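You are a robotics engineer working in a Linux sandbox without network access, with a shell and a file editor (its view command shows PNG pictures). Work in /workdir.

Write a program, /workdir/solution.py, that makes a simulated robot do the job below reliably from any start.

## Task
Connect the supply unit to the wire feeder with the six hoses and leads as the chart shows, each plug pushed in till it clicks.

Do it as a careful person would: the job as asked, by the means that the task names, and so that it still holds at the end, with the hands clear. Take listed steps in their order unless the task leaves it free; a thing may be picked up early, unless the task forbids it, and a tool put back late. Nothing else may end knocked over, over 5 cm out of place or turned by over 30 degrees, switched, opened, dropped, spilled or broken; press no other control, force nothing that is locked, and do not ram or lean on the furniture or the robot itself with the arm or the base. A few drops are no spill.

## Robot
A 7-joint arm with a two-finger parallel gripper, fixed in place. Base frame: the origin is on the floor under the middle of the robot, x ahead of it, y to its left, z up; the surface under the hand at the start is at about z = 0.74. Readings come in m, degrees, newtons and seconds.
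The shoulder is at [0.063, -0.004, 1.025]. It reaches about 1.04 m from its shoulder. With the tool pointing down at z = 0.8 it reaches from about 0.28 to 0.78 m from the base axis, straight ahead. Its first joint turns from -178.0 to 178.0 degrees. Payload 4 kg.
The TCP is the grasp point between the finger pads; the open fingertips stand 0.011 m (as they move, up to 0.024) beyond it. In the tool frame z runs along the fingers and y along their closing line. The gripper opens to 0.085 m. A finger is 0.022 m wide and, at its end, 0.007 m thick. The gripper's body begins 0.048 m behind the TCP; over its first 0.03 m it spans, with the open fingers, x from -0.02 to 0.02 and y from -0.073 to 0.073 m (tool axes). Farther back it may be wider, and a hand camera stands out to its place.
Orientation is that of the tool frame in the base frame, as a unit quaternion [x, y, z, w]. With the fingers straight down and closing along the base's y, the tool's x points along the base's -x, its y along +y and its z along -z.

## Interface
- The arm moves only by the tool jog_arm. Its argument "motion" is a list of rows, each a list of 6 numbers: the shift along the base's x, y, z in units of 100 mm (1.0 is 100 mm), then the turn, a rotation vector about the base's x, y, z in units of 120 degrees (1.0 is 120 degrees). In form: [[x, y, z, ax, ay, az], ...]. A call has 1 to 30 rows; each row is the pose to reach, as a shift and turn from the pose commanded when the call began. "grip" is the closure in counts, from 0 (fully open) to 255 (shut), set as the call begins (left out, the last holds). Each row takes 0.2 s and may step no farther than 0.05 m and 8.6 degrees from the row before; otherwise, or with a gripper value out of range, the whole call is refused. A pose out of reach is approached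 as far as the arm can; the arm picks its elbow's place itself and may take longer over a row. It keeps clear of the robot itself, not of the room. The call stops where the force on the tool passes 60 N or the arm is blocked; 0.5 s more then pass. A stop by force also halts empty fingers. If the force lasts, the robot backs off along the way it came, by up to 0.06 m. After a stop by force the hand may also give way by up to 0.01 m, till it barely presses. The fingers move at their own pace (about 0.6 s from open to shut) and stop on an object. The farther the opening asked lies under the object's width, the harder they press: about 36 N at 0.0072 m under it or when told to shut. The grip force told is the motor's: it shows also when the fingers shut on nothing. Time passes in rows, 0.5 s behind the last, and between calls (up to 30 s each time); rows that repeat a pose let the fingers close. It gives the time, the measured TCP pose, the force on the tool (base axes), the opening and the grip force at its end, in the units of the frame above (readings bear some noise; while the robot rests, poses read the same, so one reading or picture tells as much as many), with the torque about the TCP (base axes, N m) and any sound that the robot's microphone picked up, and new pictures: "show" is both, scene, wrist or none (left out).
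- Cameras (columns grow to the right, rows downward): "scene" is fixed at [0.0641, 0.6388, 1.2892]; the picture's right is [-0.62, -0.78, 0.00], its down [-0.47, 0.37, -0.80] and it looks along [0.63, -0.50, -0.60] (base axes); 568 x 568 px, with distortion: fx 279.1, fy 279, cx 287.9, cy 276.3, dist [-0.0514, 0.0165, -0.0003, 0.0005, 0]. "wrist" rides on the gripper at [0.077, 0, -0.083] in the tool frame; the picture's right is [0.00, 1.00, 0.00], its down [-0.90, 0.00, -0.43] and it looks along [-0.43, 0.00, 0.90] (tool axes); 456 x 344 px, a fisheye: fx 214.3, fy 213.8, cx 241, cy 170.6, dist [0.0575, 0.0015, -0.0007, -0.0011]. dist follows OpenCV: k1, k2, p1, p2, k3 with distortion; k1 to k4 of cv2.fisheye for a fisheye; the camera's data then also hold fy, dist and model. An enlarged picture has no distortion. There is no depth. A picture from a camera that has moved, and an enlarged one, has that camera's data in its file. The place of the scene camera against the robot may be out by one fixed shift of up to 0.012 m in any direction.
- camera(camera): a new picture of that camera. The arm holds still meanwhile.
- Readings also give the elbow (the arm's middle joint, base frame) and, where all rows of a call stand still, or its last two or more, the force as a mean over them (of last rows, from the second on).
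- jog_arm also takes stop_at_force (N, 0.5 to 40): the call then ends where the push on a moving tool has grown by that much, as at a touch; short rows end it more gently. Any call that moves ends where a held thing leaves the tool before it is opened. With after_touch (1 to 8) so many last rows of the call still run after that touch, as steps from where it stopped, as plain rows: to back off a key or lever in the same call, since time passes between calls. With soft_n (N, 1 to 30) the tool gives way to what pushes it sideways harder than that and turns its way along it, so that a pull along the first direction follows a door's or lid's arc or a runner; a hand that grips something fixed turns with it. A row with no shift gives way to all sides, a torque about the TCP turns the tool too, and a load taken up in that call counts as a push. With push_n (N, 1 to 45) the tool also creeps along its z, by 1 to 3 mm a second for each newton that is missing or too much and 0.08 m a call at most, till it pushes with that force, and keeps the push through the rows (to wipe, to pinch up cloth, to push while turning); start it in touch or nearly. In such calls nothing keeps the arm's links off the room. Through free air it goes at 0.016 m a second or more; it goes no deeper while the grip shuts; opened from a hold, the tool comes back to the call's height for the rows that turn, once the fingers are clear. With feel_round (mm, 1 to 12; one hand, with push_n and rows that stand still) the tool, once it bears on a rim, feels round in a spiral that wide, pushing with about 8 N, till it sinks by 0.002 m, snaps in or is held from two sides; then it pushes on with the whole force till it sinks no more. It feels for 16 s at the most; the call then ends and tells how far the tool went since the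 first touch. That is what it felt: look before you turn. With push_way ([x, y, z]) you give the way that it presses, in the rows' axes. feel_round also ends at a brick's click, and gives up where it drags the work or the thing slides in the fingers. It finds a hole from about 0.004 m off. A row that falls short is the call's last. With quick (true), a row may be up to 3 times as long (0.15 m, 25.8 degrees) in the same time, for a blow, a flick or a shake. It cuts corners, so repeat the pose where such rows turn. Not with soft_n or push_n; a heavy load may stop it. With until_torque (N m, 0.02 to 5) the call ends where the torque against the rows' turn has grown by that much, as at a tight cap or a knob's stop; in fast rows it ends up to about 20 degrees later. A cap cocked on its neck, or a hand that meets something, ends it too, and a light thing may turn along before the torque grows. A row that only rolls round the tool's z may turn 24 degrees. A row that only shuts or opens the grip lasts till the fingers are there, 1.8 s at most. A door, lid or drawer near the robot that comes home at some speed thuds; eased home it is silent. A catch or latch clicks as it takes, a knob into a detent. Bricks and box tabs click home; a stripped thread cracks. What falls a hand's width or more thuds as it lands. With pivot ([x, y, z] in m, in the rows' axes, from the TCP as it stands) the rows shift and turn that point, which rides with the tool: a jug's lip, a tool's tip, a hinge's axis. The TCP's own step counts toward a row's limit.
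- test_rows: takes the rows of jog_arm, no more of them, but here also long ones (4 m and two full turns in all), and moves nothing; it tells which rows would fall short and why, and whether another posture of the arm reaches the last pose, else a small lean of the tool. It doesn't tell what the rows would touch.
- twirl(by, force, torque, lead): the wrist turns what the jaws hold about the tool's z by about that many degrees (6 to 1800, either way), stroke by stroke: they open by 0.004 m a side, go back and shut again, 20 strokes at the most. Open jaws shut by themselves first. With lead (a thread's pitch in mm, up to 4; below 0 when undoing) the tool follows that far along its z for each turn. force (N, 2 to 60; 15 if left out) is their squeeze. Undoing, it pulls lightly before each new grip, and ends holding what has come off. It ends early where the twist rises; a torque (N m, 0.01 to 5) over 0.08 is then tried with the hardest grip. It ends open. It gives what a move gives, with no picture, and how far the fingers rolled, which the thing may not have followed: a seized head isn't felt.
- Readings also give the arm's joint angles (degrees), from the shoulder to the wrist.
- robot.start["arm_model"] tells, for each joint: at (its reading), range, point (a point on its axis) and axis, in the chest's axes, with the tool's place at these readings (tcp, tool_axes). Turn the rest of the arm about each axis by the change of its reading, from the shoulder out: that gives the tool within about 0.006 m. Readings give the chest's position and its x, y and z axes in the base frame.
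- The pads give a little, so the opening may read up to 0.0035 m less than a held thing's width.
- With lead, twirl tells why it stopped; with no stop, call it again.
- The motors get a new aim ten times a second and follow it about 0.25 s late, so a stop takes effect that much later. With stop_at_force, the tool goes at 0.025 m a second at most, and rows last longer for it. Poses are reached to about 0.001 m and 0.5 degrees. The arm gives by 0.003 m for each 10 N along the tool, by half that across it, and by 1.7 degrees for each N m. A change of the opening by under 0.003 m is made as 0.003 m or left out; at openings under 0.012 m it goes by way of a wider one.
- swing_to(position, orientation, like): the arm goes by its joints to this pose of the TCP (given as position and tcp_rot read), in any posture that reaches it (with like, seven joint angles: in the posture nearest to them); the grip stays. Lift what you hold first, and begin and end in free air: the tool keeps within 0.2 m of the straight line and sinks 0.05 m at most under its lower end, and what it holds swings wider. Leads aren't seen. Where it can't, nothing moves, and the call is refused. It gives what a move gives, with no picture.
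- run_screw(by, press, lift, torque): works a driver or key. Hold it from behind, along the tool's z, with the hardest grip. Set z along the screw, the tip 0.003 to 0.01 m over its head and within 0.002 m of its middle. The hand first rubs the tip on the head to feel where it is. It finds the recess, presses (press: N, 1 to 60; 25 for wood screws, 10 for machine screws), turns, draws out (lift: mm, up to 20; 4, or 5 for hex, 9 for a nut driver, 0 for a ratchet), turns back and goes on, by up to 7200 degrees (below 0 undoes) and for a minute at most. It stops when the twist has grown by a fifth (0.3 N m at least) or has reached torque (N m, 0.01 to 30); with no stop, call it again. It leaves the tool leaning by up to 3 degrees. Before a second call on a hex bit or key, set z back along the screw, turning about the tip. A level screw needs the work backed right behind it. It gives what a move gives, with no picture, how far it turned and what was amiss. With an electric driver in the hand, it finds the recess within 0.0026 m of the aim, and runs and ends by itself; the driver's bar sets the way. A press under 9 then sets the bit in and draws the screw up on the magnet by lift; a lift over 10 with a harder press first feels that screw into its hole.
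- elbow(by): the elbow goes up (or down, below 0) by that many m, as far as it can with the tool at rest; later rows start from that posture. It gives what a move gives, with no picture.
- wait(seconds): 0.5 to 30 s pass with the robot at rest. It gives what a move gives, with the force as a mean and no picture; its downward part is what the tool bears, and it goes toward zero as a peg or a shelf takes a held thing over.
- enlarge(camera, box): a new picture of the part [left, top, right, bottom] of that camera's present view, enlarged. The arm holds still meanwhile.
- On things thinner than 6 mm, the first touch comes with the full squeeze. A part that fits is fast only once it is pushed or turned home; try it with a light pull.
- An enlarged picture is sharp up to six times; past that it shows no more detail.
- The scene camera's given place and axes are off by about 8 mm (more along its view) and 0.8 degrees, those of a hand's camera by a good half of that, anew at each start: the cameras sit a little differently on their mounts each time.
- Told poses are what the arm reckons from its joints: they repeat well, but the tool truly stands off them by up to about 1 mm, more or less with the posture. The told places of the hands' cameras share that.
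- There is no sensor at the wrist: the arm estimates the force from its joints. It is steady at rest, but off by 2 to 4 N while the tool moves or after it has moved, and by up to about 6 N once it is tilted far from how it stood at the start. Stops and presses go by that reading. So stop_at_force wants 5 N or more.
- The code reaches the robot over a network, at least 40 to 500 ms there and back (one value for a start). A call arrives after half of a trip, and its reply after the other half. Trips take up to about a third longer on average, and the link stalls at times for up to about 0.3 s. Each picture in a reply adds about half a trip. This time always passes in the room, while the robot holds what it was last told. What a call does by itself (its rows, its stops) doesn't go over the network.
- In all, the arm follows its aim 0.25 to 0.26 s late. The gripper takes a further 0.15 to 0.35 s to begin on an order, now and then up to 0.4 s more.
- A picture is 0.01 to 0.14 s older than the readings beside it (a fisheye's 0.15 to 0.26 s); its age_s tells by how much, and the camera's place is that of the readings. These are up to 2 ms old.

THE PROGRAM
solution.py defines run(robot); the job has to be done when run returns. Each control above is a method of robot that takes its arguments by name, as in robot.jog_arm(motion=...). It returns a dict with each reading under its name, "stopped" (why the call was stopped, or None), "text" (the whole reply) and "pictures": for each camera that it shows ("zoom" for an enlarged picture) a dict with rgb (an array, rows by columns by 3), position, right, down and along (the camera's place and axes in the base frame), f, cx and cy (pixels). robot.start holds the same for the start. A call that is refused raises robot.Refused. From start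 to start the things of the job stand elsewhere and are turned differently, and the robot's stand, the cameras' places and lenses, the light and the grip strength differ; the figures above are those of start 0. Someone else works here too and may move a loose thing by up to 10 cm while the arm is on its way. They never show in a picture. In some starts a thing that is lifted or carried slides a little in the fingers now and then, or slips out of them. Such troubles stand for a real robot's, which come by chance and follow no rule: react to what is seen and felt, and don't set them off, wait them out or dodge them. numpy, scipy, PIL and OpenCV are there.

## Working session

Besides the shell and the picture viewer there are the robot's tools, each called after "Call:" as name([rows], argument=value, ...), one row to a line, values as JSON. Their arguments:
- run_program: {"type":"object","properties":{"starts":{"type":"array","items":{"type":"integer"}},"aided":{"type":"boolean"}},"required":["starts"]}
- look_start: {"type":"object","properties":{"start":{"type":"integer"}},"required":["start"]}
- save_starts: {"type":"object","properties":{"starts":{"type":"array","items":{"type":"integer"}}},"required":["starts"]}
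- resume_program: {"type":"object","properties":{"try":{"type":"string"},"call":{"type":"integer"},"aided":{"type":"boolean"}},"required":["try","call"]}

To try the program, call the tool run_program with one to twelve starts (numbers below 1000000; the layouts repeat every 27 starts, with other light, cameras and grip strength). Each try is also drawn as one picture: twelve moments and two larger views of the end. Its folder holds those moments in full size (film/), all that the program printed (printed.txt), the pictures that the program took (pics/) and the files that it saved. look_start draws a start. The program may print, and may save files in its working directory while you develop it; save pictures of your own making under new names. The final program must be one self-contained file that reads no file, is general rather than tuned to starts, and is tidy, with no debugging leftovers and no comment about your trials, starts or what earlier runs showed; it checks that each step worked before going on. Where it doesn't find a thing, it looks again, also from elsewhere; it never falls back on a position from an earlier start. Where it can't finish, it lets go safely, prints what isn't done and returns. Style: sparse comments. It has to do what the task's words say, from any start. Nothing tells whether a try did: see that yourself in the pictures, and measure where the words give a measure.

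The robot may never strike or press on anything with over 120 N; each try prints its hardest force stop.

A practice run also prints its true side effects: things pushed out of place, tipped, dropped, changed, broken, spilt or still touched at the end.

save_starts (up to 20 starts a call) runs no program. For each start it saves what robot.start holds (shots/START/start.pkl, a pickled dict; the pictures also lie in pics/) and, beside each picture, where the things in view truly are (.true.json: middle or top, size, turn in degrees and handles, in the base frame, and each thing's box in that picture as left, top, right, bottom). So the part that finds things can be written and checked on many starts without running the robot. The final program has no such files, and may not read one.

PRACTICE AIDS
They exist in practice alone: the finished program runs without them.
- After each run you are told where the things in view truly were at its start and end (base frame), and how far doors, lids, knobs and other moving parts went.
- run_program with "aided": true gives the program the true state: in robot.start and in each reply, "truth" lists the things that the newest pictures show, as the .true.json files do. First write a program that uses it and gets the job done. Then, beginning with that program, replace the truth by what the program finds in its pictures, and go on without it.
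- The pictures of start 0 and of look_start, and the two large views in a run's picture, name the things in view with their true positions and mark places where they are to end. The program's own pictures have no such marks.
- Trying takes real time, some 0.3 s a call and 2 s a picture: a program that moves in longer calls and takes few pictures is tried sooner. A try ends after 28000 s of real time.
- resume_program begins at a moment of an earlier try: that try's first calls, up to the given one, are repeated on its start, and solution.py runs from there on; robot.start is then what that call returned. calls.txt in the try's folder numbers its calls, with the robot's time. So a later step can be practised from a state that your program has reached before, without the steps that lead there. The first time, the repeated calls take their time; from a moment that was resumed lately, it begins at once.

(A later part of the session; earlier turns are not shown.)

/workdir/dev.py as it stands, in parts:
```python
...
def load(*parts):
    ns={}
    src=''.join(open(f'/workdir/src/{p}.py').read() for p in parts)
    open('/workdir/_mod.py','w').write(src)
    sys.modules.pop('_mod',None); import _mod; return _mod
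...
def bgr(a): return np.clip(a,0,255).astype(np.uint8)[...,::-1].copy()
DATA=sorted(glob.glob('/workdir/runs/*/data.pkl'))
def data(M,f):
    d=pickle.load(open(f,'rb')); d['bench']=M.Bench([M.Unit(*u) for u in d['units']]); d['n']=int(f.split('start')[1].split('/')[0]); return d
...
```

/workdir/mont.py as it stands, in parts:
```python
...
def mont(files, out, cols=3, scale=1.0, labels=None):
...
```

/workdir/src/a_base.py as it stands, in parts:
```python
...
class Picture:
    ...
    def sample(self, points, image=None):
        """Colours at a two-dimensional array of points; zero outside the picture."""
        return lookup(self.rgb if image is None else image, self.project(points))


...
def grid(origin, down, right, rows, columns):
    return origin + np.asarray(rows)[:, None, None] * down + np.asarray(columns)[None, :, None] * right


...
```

View /workdir/v/a.png

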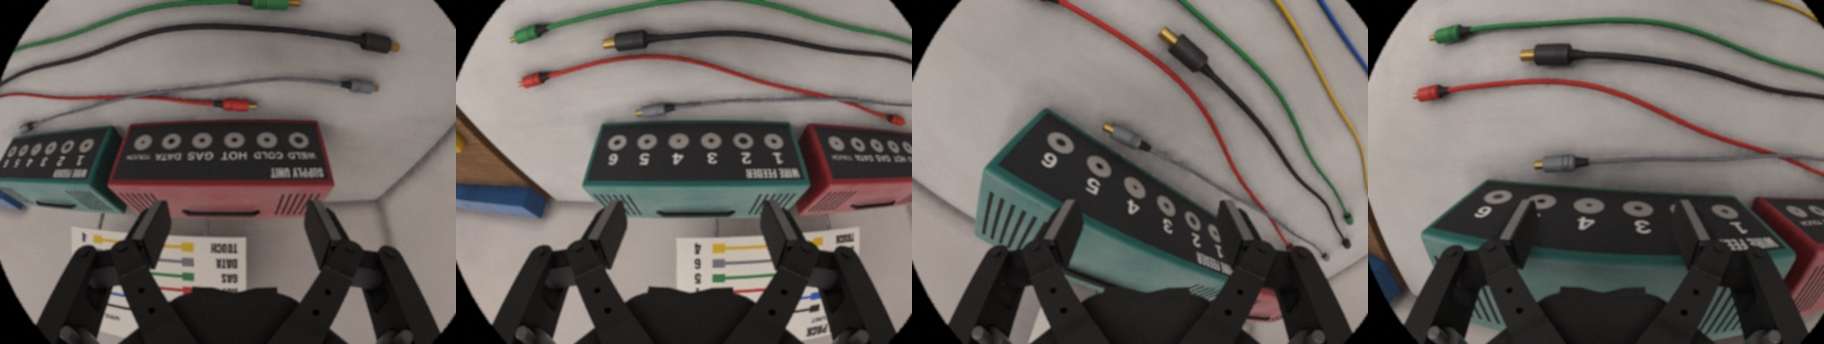

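View /workdir/v/b.png

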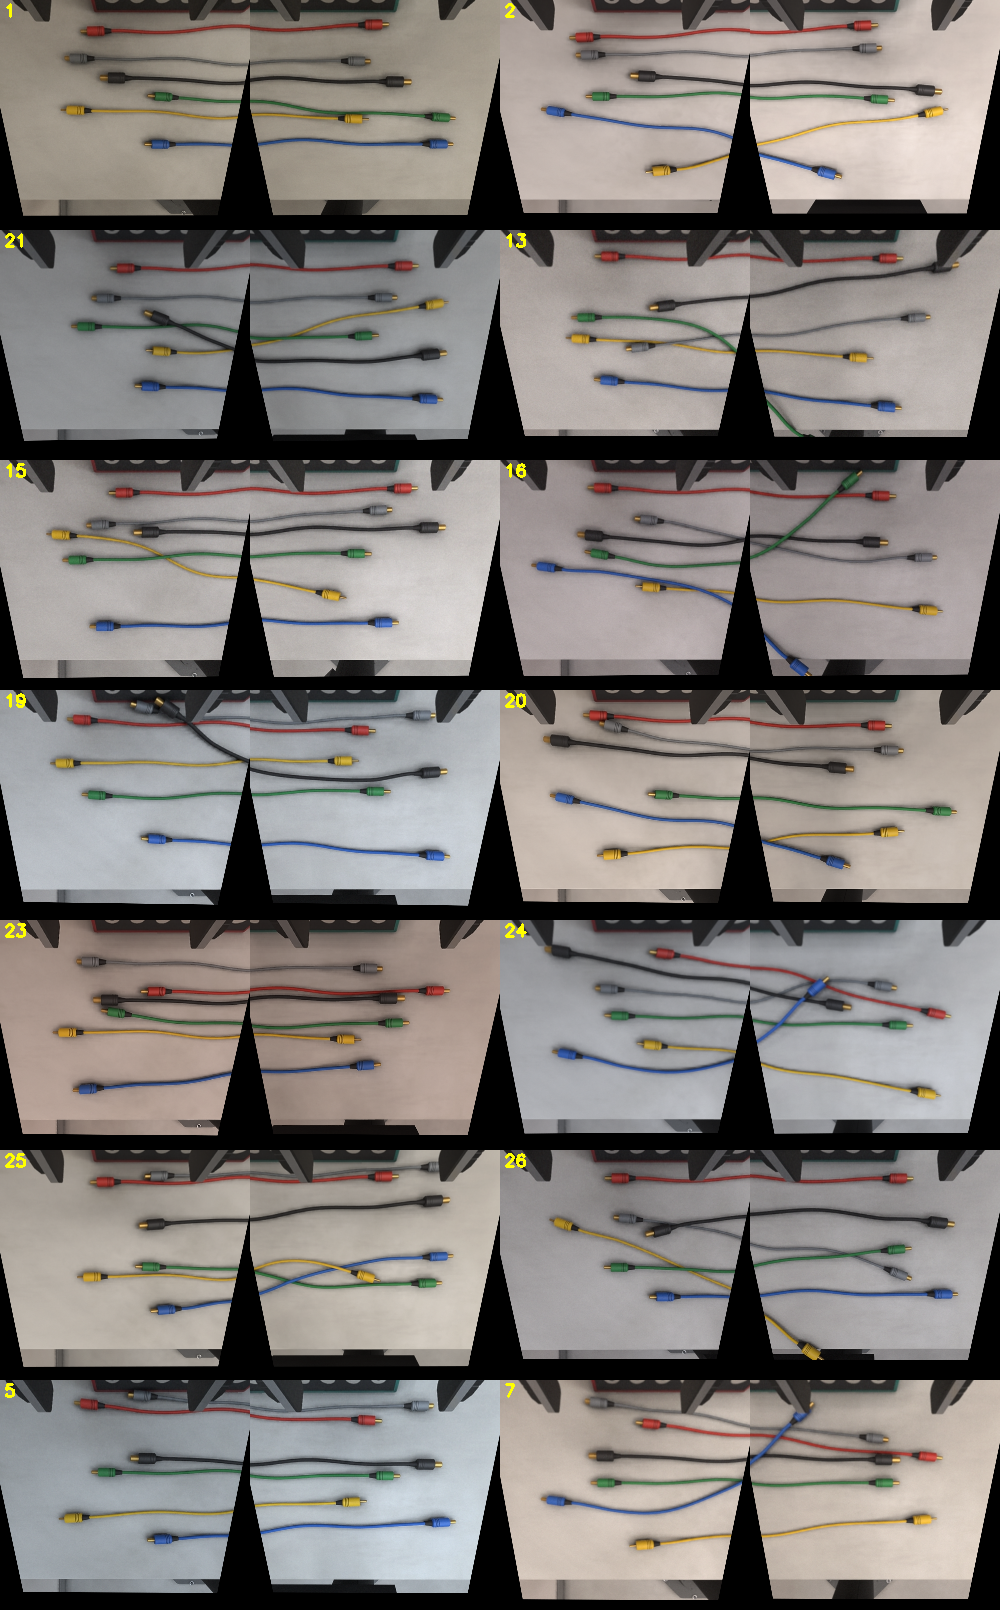

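```bash
cd /workdir && ls && cat src/a_base.py
```

```text
_mod.py
ba0.py
cam.py
dev.py
lib0.py
mont.py
pics
runs
shots
solution.py
src
start0
v
x0.npy
"""Connects the supply unit to the wire feeder with the six leads, as the chart behind them shows.

The wrist camera is calibrated on the sockets and reads the chart. Each plug is then found, taken by
its body, measured in the fingers, lined up with its socket and pushed until it is heard to click.
"""
from dataclasses import dataclass

import cv2
import numpy as np
from scipy import ndimage
from scipy.optimize import least_squares, linear_sum_assignment
from scipy.spatial.transform import Rotation

UP = np.array([0.0, 0.0, 1.0])
DOWN = Rotation.from_quat([0, 1, 0, 0])
TABLE_ABOUT = 0.74
SHOULDER = np.array([0.063, -0.004, 1.025])
WRIST_BEHIND = 0.3095
CAMERA_ON_TOOL = np.array([0.077, 0.0, -0.083])
FULL_OPENING = 0.0852

PITCH = 0.046
RING_RADIUS = 0.014
SOCKET_HEIGHT = 0.044
UNIT_LENGTH, UNIT_DEPTH, UNIT_HEIGHT = 0.31, 0.12, 0.12


class Trouble(Exception):
    """A step did not work."""


def unit(v):
    return v / np.linalg.norm(v, axis=-1, keepdims=True)


def level(heading):
    return np.array([np.cos(np.radians(heading)), np.sin(np.radians(heading)), 0.0])


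def heading_of(v):
    return np.degrees(np.arctan2(v[1], v[0]))


def wrap(angle):
    return (angle + 180.0) % 360.0 - 180.0


def attitude(heading, tilt=0.0, roll=0.0):
    """Fingers down, pointing by tilt toward the heading and by roll to its left; the camera is behind."""
    return Rotation.from_euler("ZXY", [heading, roll, -tilt], degrees=True) * DOWN


def angles_of(rot):
    return (rot * DOWN.inv()).as_euler("ZXY", degrees=True)[[0, 2, 1]] * [1, -1, 1]


def reach_margin(position, rot):
    span = np.linalg.norm(position - rot.apply([0, 0, WRIST_BEHIND]) - SHOULDER)
    return min(span - 0.25, 0.728 - span)


class Picture:
    def __init__(self, data, mount=np.zeros(6)):
        self.data = data
        self.rgb = np.asarray(data["rgb"], np.float32)
        self.focal = np.array([data["f"], data.get("fy") or data["f"]])
        self.centre = np.array([data["cx"], data["cy"]])
        self.model = data.get("model")
        u, _, v = np.linalg.svd(np.array([data["right"], data["down"], data["along"]], float))
        self.told_axes = u @ v
        self.remount(mount)

    def remount(self, mount):
        self.position = np.asarray(self.data["position"]) + mount[:3] @ self.told_axes
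        self.axes = Rotation.from_rotvec(mount[3:]).as_matrix().T @ self.told_axes

    def fisheye_gain(self, angle):
        return np.polyval(np.r_[np.asarray(self.data["dist"])[::-1], 1.0], angle ** 2)

    def project(self, points):
        c = (np.asarray(points) - self.position) @ self.axes.T
        xy, depth = c[..., :2], c[..., 2:]
        off = np.linalg.norm(xy, axis=-1, keepdims=True) + 1e-12
        angle = np.arctan2(off, depth)
        if self.model == "fisheye":
            xy = xy / off * angle * self.fisheye_gain(angle)
        else:
            xy = xy / np.maximum(depth, 1e-6)
            if self.model:
                square = (xy ** 2).sum(-1, keepdims=True)
                xy = xy * (1 + self.data["dist"][0] * square + self.data["dist"][1] * square ** 2)
        return np.where(angle < 1.02, xy * self.focal + self.centre, -100.0)

    def rays(self, pixels):
        xy = (np.asarray(pixels, float) - self.centre) / self.focal
        off = np.linalg.norm(xy, axis=-1, keepdims=True) + 1e-12
        angle = np.arctan(off)
        if self.model == "fisheye":
            for _ in range(8):
                angle = off / self.fisheye_gain(angle)
        return np.concatenate([xy / off * np.sin(angle), np.cos(angle)], -1) @ self.axes

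    def on_plane(self, pixels, point, normal=UP):
        rays = self.rays(pixels)
        return self.position + rays * ((point - self.position) @ normal / (rays @ normal))[..., None]

    def sees(self, points):
        pixels = self.project(points)
        return ((pixels >= 0) & (pixels <= np.array(self.rgb.shape[1::-1]) - 1)).all(-1)

    def sample(self, points, image=None):
        """Colours at a two-dimensional array of points; zero outside the picture."""
        return lookup(self.rgb if image is None else image, self.project(points))


def lookup(image, pixels):
    pixels = pixels.astype(np.float32)
    return cv2.remap(image, pixels[..., 0], pixels[..., 1], cv2.INTER_LINEAR)


def grid(origin, down, right, rows, columns):
    return origin + np.asarray(rows)[:, None, None] * down + np.asarray(columns)[None, :, None] * right


def blobs(mask, least=1):
    """The connected parts of a mask as arrays of (column, row), largest first."""
    labels, _ = ndimage.label(mask, np.ones((3, 3)))
    found = [np.argwhere(labels[box] == k + 1)[:, ::-1] + [box[1].start, box[0].start]
             for k, box in enumerate(ndimage.find_objects(labels))]
    return sorted((b for b in found if len(b) >= least), key=len, reverse=True)


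def balanced(rgb):
    """Colours relative to the bright, plain surfaces that fill most of a picture."""
    pixels = rgb.reshape(-1, 3)[::7]
    light = pixels.sum(1)
    low, high = np.percentile(light, [65, 92])
    return (rgb + 3) / (np.median(pixels[(light >= low) & (light <= high)], axis=0) + 3)


class Arm:
    def __init__(self, robot):
        self.robot = robot
        self.mount = np.zeros(6)
        self.forward = 0.0
        self.clicks = 0
        self.reply = robot.start
        self.resync()

    position = property(lambda self: np.array(self.reply["position"], float))
    rot = property(lambda self: Rotation.from_quat(self.reply["tcp_rot"]))
    force = property(lambda self: np.array(self.reply["contact_force"], float))
    opening = property(lambda self: self.reply["grip_width"])

    def resync(self):
        self.aim, self.aim_rot = self.position, self.rot

    def jog(self, poses, **options):
        rows = [np.r_[(p - self.aim) * 10, (r * self.aim_rot.inv()).as_rotvec(degrees=True) / 120].tolist()
                for p, r in poses]
        self.reply = self.robot.jog_arm(motion=rows, **options)
        self.aim, self.aim_rot = poses[-1]
        heard = [line for line in self.reply["text"].splitlines() if line.startswith("heard")]
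        self.clicks += any("snap" in line or "click" in line for line in heard)
        if self.reply["stopped"] or "out of reach" in self.reply["text"]:
            self.resync()
            return False
        return True

    def angles(self, rot):
        """Headings are counted so that the hand never turns through the way back to the robot."""
        angles = angles_of(rot)
        angles[0] = self.forward + wrap(angles[0] - self.forward)
        return angles

    def travel(self, stops, step=0.045, settle=1, **options):
        """Goes through a list of (position, rotation); tells whether it got there."""
        poses, here, turned = [], self.aim, self.angles(self.aim_rot)
        for position, rot in stops:
            angles = self.angles(rot)
            count = int(max(np.linalg.norm(position - here) / step, np.linalg.norm(angles - turned) / 7.0)) + 1
            poses += [(here + (position - here) * t, attitude(*(turned + (angles - turned) * t)))
                      for t in np.arange(1, count + 1) / count]
            here, turned = position, angles
        for first in range(0, len(poses), 22):
            part = poses[first:first + 22]
            if not self.jog(part + part[-1:] * (settle if first + 22 >= len(poses) else 0), **options):
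                return False
        return True

    def move(self, position, rot=None, **options):
        return self.travel([(np.asarray(position, float), self.aim_rot if rot is None else rot)], **options)

    def shift(self, by, **options):
        return self.move(self.aim + by, **options)

    def grip(self, opening):
        self.jog([(self.aim, self.aim_rot)], grip=grip_counts(opening))

    def turn_wrist_over(self, position, rot):
        """With the sixth joint bent backward the last joint is in mid range when the camera faces ahead."""
        for bend in (150.0, -150.0):
            like = [heading_of(position - SHOULDER) + bend / 6, 20.0, bend / 5, 85.0, bend, -75.0, 0.0]
            try:
                self.reply = self.robot.swing_to(position=position.tolist(), orientation=rot.as_quat().tolist(),
                                                 like=[float(a) for a in like])
            except self.robot.Refused:
                continue
            self.resync()
            if self.reply["joint angles"][5] < 0:
                return True
        return False

    def picture(self, camera="wrist"):
        data = self.robot.camera(camera=camera)["pictures"][camera]
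        return Picture(data, self.mount) if camera == "wrist" else Picture(data)

    def wrist_view(self):
        """Where the wrist camera is now, without taking a picture."""
        start = self.robot.start
        data = dict(start["pictures"]["wrist"])
        turn = self.rot * Rotation.from_quat(start["tcp_rot"]).inv()
        data.update({name: turn.apply(data[name]) for name in ("right", "down", "along")})
        data["position"] = self.position + turn.apply(np.subtract(data["position"], start["position"]))
        return Picture(data, self.mount)

    def close_up(self, points):
        """An enlarged wrist picture round these points."""
        view = self.wrist_view()
        size = np.array(view.rgb.shape[1::-1])
        pixels = view.project(np.reshape(points, (-1, 3)))
        half = np.clip(np.ptp(pixels, axis=0).max() / 2, 40, size.min() / 2)
        middle = np.clip((pixels.min(0) + pixels.max(0)) / 2, half, size - half)
        box = [int(round(x)) for x in np.r_[middle - half, middle + half]]
        return Picture(self.robot.enlarge(camera="wrist", box=box)["pictures"]["zoom"], self.mount)


def grip_counts(opening):
    return int(np.clip(round(255 * (1 - opening / FULL_OPENING)), 0, 255))


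def camera_at(place, rot):
    """The tool pose that puts the wrist camera at this place."""
    return place - rot.apply(CAMERA_ON_TOOL), rot
```

```bash
cd /workdir && cat src/b_units.py src/s_survey.py src/t_collect.py src/dev_rec.py dev.py mont.py
```

```text
# ---------------------------------------------------------------- the two units and their sockets

@dataclass
class Unit:
    middle: np.ndarray  # of the row of sockets
    heading: float  # into the panel

    ahead = property(lambda self: level(self.heading))
    left = property(lambda self: level(self.heading + 90))

    def socket(self, index):
        return self.middle + (2.5 - index) * PITCH * self.left


def painted_boxes(picture):
    """Rough middles of the red and the teal box, or None."""
    steps = np.arange(-115, 116) * 0.01
    points = grid(UP * (TABLE_ABOUT + 0.09), level(0), level(90), steps, steps)
    colours = picture.sample(points, balanced(cv2.GaussianBlur(picture.rgb, (0, 0), 1.5)))
    r, g, b = np.log(colours + 1e-3).transpose(2, 0, 1)
    masks = (r - g > 0.25) & (b - g > -0.05) & (r - b > 0.15), (g - r > 0.15) & (abs(g - b) < 0.5 * (g - r))
    reds, teals = ([(points[p[:, 1], p[:, 0]].mean(0), len(p))
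                    for p in blobs(ndimage.binary_opening(mask, np.ones((5, 5))), 150)] for mask in masks)
    pairs = [(min(n, m), red, teal) for red, n in reds for teal, m in teals
             if 0.28 < np.linalg.norm(red - teal) < 0.5]
    return max(pairs, key=lambda pair: pair[0])[1:] if pairs else None


def find_socket_row(picture, guess):
    """The row of six light rings nearest to a guessed unit, or None."""
    grey = balanced(picture.rgb).mean(2)
    spots = []
    for threshold in (0.36, 0.44, 0.52):
        for pixels in blobs(grey > threshold, 30):
            if len(pixels) > 1500:
                continue
            hull = cv2.convexHull(pixels.astype(np.int32))[:, 0]
            spot = picture.on_plane(cv2.minAreaRect(hull)[0], guess.middle)
            outline = picture.on_plane(hull, spot, guess.ahead) - spot
            radius = np.linalg.norm(outline, axis=1)
            if (abs(radius.mean() / RING_RADIUS - 0.97) < 0.25 and radius.std() < 0.13 * radius.mean()
                    and np.linalg.norm(spot - guess.middle) < 0.3
                    and all(np.linalg.norm(spot - other) > 0.012 for other in spots)):
                spots.append(spot)
    spots, rows = np.array(spots), []
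    for first in spots:
        for last in spots:
            if abs((first - last) @ guess.left / (5 * PITCH) - 1) < 0.15:
                expected = np.linspace(first, last, 6)
                miss = np.linalg.norm(expected[:, None] - spots, axis=2).min(1)
                if np.sort(miss)[4] < 0.005:
                    rows.append(Unit((first + last) / 2, heading_of(first - last) - 90))
    rows = [row for row in rows if np.linalg.norm(row.middle - guess.middle) < 0.14]
    return min(rows, key=lambda row: np.linalg.norm(row.middle - guess.middle), default=None)


def find_ring(picture, point, panel, search=0.015):
    """The middle of a socket's ring on the panel's plane, or None; part of it may be hidden."""
    grey = picture.rgb.mean(2)
    cell = 0.0005
    inner, extra = 36, int(search / cell)
    steps = np.arange(-inner - extra, inner + extra + 1) * cell
    points = grid(point, UP, panel.left, steps, steps)
    radius = np.hypot(*np.mgrid[-inner:inner + 1, -inner:inner + 1]) * cell
    pattern = ((radius > 0.004) & (radius < RING_RADIUS)).astype(np.float32)
    _, score, _, (column, row) = cv2.minMaxLoc(
        cv2.matchTemplate(picture.sample(points, grey), pattern, cv2.TM_CCOEFF_NORMED))
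    point = points[row + inner, column + inner]
    if score < 0.6 or not picture.sees(point + np.outer([-1, 1], panel.left) * 0.018).all():
        return None
    turn = np.arange(48) * np.pi / 24
    spokes = np.outer(np.cos(turn), panel.left) + np.outer(np.sin(turn), UP)
    radii = np.linspace(0.0104, 0.0176, 37)
    terms = np.c_[np.cos(turn), np.sin(turn), np.ones(48)]
    for _ in range(2):
        profile = picture.sample(point + spokes[:, None] * radii[:, None], grey)
        light, dark = np.median(profile[:, :4]), np.median(profile[:, -4:])
        if light < 1.3 * dark:
            return None
        edge = radii[0] + (np.clip((profile - dark) / (light - dark), 0, 1).sum(1) - 0.5) * (radii[1] - radii[0])
        weight = np.ones(48)
        for _ in range(5):
            fit = np.linalg.lstsq(terms * weight[:, None], edge * weight, rcond=None)[0]
            miss = edge - terms @ fit
            weight = 1 / np.hypot(1, miss / 0.0002)
        point = point + fit[0] * panel.left + fit[1] * UP
    return point if np.percentile(abs(miss), 85) < 0.0005 and abs(fit[2] / RING_RADIUS - 1) < 0.1 else None


def calibrate(pictures, units, mount):
    """Fits the camera's mount and both units to the rings in all pictures."""
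    seen = []
    for picture in pictures:
        picture.remount(mount)
        for which, panel in enumerate(units):
            for index in range(6):
                point = panel.socket(index)
                if unit(point - picture.position) @ panel.ahead > 0.35:
                    ring = find_ring(picture, point, panel)
                    if ring is not None:
                        seen.append((picture, which, index, picture.project(ring)))

    def unpack(x):
        return [Unit(np.r_[x[k:k + 2], x[12]], np.degrees(x[k + 2])) for k in (6, 9)]

    def misses(x):
        panels = unpack(x)
        for picture in pictures:
            picture.remount(x[:6])
        pixels = [picture.project(panels[which].socket(index)) - pixel for picture, which, index, pixel in seen]
        return np.concatenate(pixels + [0.2 * x[:6] / ([0.007] * 3 + [0.008] * 3),
                                        [0.2 * (x[12] - TABLE_ABOUT - SOCKET_HEIGHT) / 0.002],
                                        (x[6:12] - start[6:12]) * 0.1])

    start = np.concatenate([mount] + [np.r_[u.middle[:2], np.radians(u.heading)] for u in units]
                           + [units[0].middle[2:]])
    fit = least_squares(misses, start, x_scale=0.001, loss="soft_l1", f_scale=0.5)
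    error = np.sqrt(np.mean(misses(fit.x) ** 2))
    counts = [sum(which == k for _, which, _, _ in seen) for k in (0, 1)]
    return unpack(fit.x), fit.x[:6], error, min(counts)


class Bench:
    """The two units as they stand, with places given to the left of their middle and out from their panels."""

    def __init__(self, units):
        self.units = units
        self.heading = heading_of(units[0].middle - units[1].middle) - 90
        self.ahead, self.left = level(self.heading), level(self.heading + 90)
        self.origin = (units[0].middle + units[1].middle) / 2 - SOCKET_HEIGHT * UP
        self.table = self.origin[2]

    def point(self, left, out, height=0.0):
        return self.origin + left * self.left - out * self.ahead + height * UP

    def place(self, point):
        return (point - self.origin) @ np.array([self.left, -self.ahead, UP]).T

    def view(self, left, out, height, turn=0.0, tilt=0.0):
        return camera_at(self.point(left, out, height), attitude(self.heading + turn, tilt))


def guess_bench(arm):
    found = painted_boxes(Picture(arm.robot.start["pictures"]["scene"]))
    for heading in (-60, 0, 60, 30, -30, -100, 100):
        if found:
            break
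        azimuth = heading_of(arm.position - SHOULDER)
        arm.travel([(SHOULDER + 0.36 * level(a) + 0.13 * UP, attitude(0))
                    for a in np.linspace(azimuth, heading, 4)[1:]])
        found = painted_boxes(arm.picture("scene")) or painted_boxes(arm.picture())
    if not found:
        raise Trouble("the supply unit and the wire feeder were not found")
    heading = heading_of(found[0] - found[1]) - 90
    return Bench([Unit(np.r_[(middle - 0.06 * level(heading))[:2], TABLE_ABOUT + SOCKET_HEIGHT], heading)
                  for middle in found])


def survey(arm):
    """Finds the sockets and calibrates the wrist camera on them."""
    bench = guess_bench(arm)
    arm.forward = bench.heading
    toward = heading_of(bench.origin - SHOULDER)
    if not any(arm.turn_wrist_over(SHOULDER + out * level(toward) + rise * UP, attitude(bench.heading))
               for out, rise in ((0.36, 0.08), (0.4, 0.14), (0.34, 0.18))):
        print("The wrist could not be turned over; going on as it is.")
    units, pictures = [], []
    for guess in bench.units:
        for aside, out, height in ((0, 0.25, 0.23), (0, 0.32, 0.24), (0.08, 0.28, 0.27), (-0.08, 0.28, 0.27)):
            place = guess.middle + aside * guess.left - out * guess.ahead + (height - SOCKET_HEIGHT) * UP
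            arm.move(*camera_at(place, attitude(guess.heading, 33)))
            picture = arm.picture()
            row = find_socket_row(picture, guess)
            if row:
                units.append(row)
                pictures.append(picture)
                break
        else:
            raise Trouble("a row of sockets was not found")
    units, arm.mount, error, count = calibrate(pictures, units, arm.mount)
    views = [(-0.26, 0.17, 0.21, 35, 12), (-0.17, 0.13, 0.21, 0, -6), (-0.02, 0.16, 0.22, -45, 8),
             (0.02, 0.16, 0.22, 45, 8), (0.17, 0.13, 0.21, 0, -6), (0.27, 0.17, 0.21, -35, 14),
             (0.1, 0.22, 0.17, 0, 25), (-0.1, 0.22, 0.17, 0, 25), (0.0, 0.2, 0.24, 0, 10)]
    for number, view in enumerate(views):
        arm.move(*Bench(units).view(*view), settle=2)
        pictures.append(arm.picture())
        units, arm.mount, error, count = calibrate(pictures, units, arm.mount)
        if number >= 5 and error < 0.4 and count >= 15:
            break
    if error > 0.7 or count < 10:
        raise Trouble("the wrist camera could not be calibrated on the sockets")
    bench = Bench(units)
    arm.forward = bench.heading
    print("calibrated", np.round(arm.mount, 4), round(error, 3), count, units)
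    return bench, pictures


def run(robot):
    import pickle
    arm = Arm(robot)
    bench, pictures = survey(arm)
    out = dict(mount=arm.mount, units=[(u.middle, u.heading) for u in bench.units], cal=[p.data for p in pictures])
    for name, u in (("L", 0.27), ("R", -0.27)):
        arm.move(*bench.view(u, 0.2, 0.33, 0, -10))
        out[name] = arm.picture().data
        out[name + "z"] = arm.close_up([bench.point(u + a, b) for a in (-0.2, 0.2) for b in (0.02, 0.38)]).data
    arm.move(*bench.view(0, 0.13, 0.45, 0, 42))
    out["chart"] = arm.picture().data
    out["chartz"] = arm.close_up([bench.point(a, -0.24, b) for a in (-0.21, 0.21) for b in (0.13, 0.33)]).data
    print(arm.reply["joint angles"])
    arm.move(*bench.view(0, 0.2, 0.33, 0, -10))
    print(arm.reply["joint angles"])
    pickle.dump(out, open("data.pkl", "wb"))

class _Rec:
    def __init__(self, robot):
        self._r = robot; self.start = robot.start; self.Refused = robot.Refused; self.log = []
    def __getattr__(self, name):
        f = getattr(self._r, name)
        def g(**kw):
            out = f(**kw)
            self.log.append((name, kw, out))
            if out.get("stopped") or "out of reach" in out.get("text", "") or "heard" in out.get("text", ""):
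                print("  [%d]" % len(self.log), name, out.get("stopped"), [l for l in out["text"].splitlines() if l.startswith(("heard", "out of"))])
            return out
        return g

_run = run
def run(robot):
    import pickle, gzip
    r = _Rec(robot)
    try:
        _run(r)
    finally:
        pickle.dump((robot.start, r.log), gzip.open("rec.pkz", "wb", 1))
import pickle, gzip, glob, sys, importlib, numpy as np, cv2, json
from mont import mont
np.set_printoptions(precision=4,suppress=True,linewidth=170)
def load(*parts):
    ns={}
    src=''.join(open(f'/workdir/src/{p}.py').read() for p in parts)
    open('/workdir/_mod.py','w').write(src)
    sys.modules.pop('_mod',None); import _mod; return _mod
def rec(d): return pickle.load(gzip.open(f'/workdir/runs/{d}/rec.pkz'))
class Replay:
    class Refused(Exception): pass
    def __init__(s,d): s.start,s.log=rec(d); s.i=0
    def __getattr__(s,name):
        def g(**kw):
            n,k,o=s.log[s.i]
            if name=='swing_to' and n!=name: raise s.Refused()
            assert n==name,(s.i,n,name); s.i+=1; return o
        return g
def bgr(a): return np.clip(a,0,255).astype(np.uint8)[...,::-1].copy()
DATA=sorted(glob.glob('/workdir/runs/*/data.pkl'))
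def data(M,f):
    d=pickle.load(open(f,'rb')); d['bench']=M.Bench([M.Unit(*u) for u in d['units']]); d['n']=int(f.split('start')[1].split('/')[0]); return d
def truth(n):
    return [t for t in json.load(open(f'/workdir/shots/{n%27}/pics/000_scene.true.json'))['things']]
import sys, cv2, numpy as np
def mont(files, out, cols=3, scale=1.0, labels=None):
    ims=[cv2.imread(f) if isinstance(f,str) else f for f in files]
    ims=[cv2.resize(i,None,fx=scale,fy=scale,interpolation=cv2.INTER_CUBIC if scale>1 else cv2.INTER_AREA) for i in ims]
    h=max(i.shape[0] for i in ims); w=max(i.shape[1] for i in ims)
    rows=(len(ims)+cols-1)//cols
    M=np.zeros((rows*h,cols*w,3),np.uint8)
    for k,i in enumerate(ims):
        r,c=divmod(k,cols); M[r*h:r*h+i.shape[0],c*w:c*w+i.shape[1]]=i
        if labels: cv2.putText(M,str(labels[k]),(c*w+4,r*h+16),0,0.55,(0,255,255),2)
    cv2.imwrite(out,M)
if __name__=='__main__':
    out=sys.argv[1]; cols=int(sys.argv[2]); sc=float(sys.argv[3]); f=sys.argv[4:]
    mont(f,out,cols,sc,[x.split('/')[-1][:-4] for x in f])
```

View /workdir/start0/pics/000_scene.png

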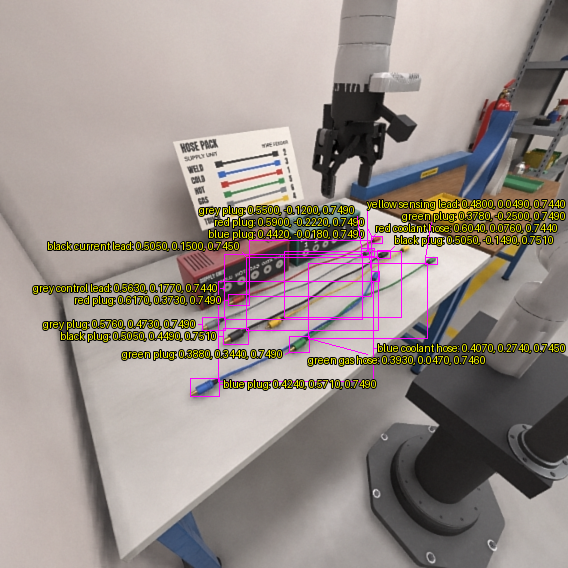

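```bash
cd /workdir && cat > /tmp/a.py <<'E'
import sys; sys.path.insert(0,'/workdir')
from dev import *
M=load('a_base','b_units','s_survey')
ims=[];lab=[]
for f in DATA:
    d=data(M,f); ims.append(bgr(d['chartz']['rgb'])); lab.append(d['n'])
mont(ims[:12],'v/chartz.png',4,0.9,lab)
print(lab)
E
python3 /tmp/a.py
```

```text
[1, 2, 21, 13, 15, 16, 19, 20, 23, 24, 25, 26, 5, 7]
```

View /workdir/v/chartz.png

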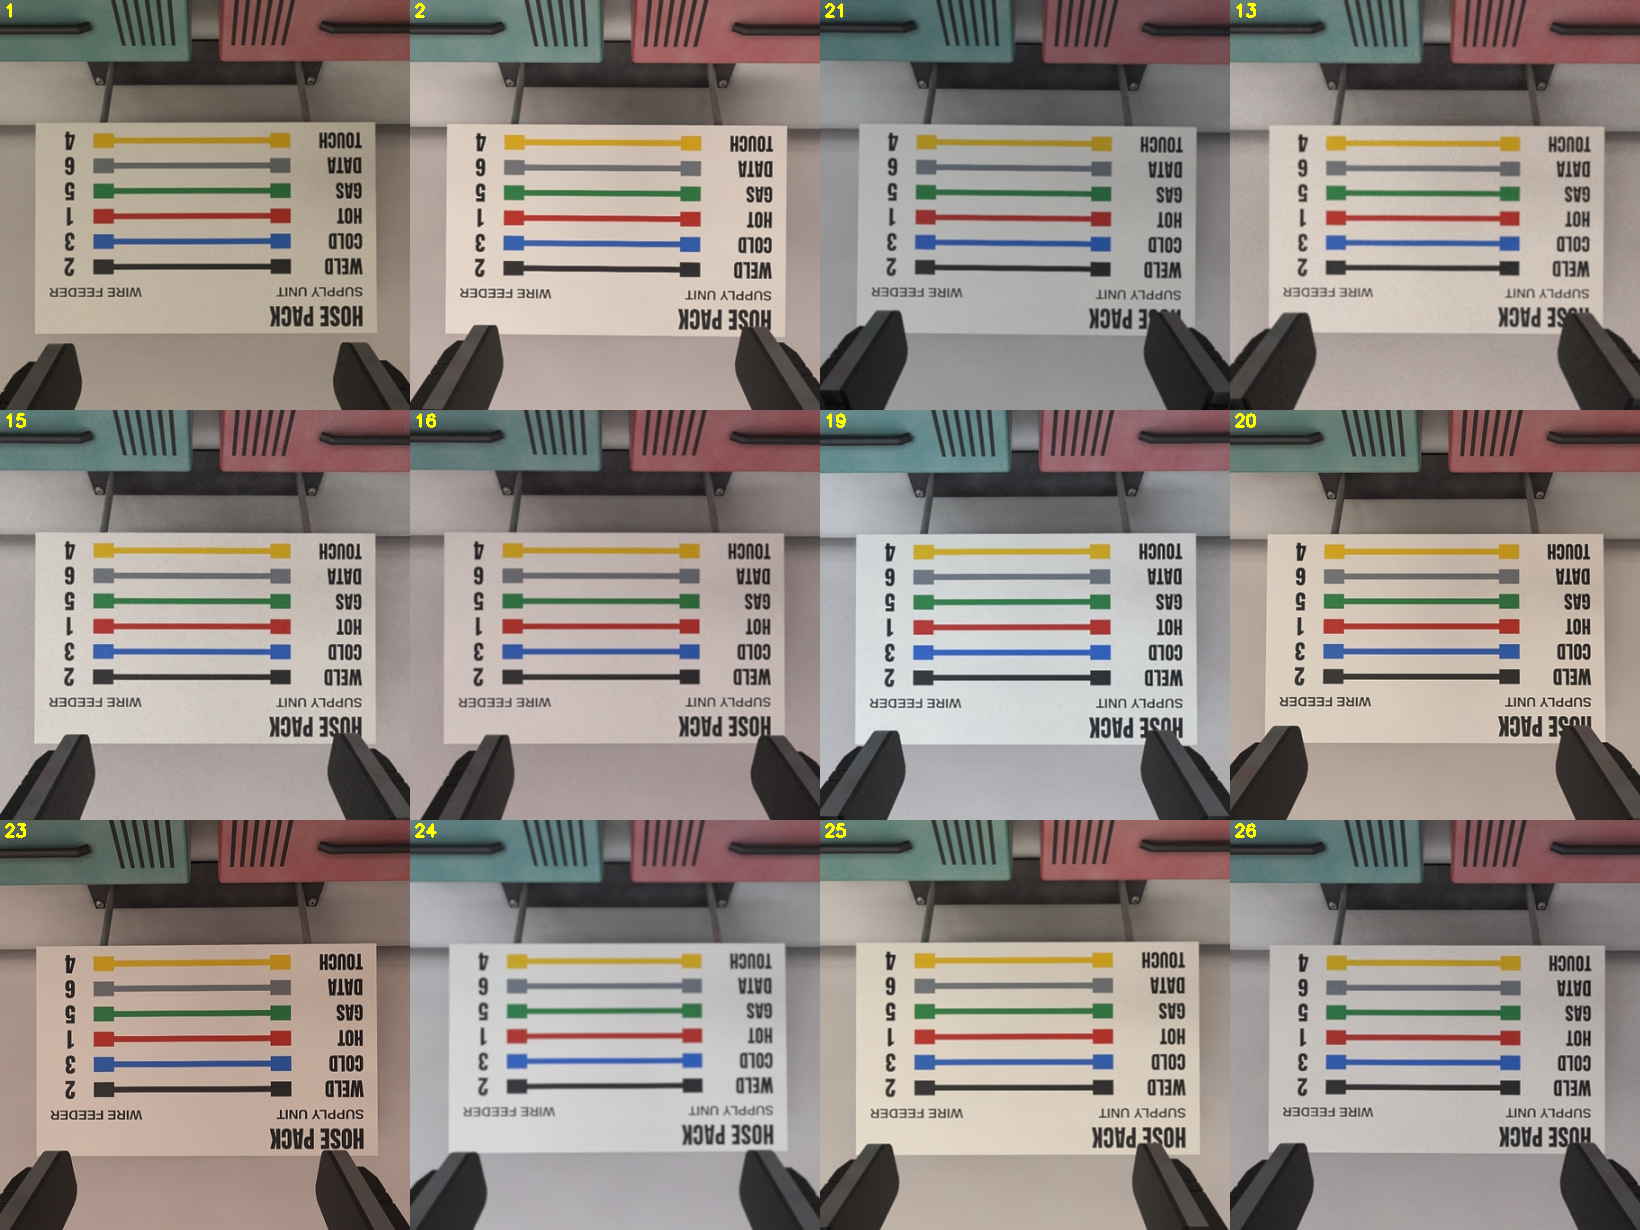

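```bash
cd /workdir && cat > /tmp/a.py <<'E'
import sys; sys.path.insert(0,'/workdir')
from dev import *
M=load('a_base','b_units','s_survey')
ims=[];lab=[]
for f in DATA[:7]:
    d=data(M,f); 
    for k,u in enumerate(d['bench'].units):
        p=M.Picture(d['cal'][k],d['mount'])
        pts=M.grid(u.middle,-M.UP,-u.left,np.arange(-0.075,0.03,0.0005),np.arange(-0.165,0.165,0.0005))
        ims.append(bgr(p.sample(pts))); lab.append(d['n'])
mont(ims,'v/panels.png',2,1,lab)
E
python3 /tmp/a.py
```

```text
(no output)
```

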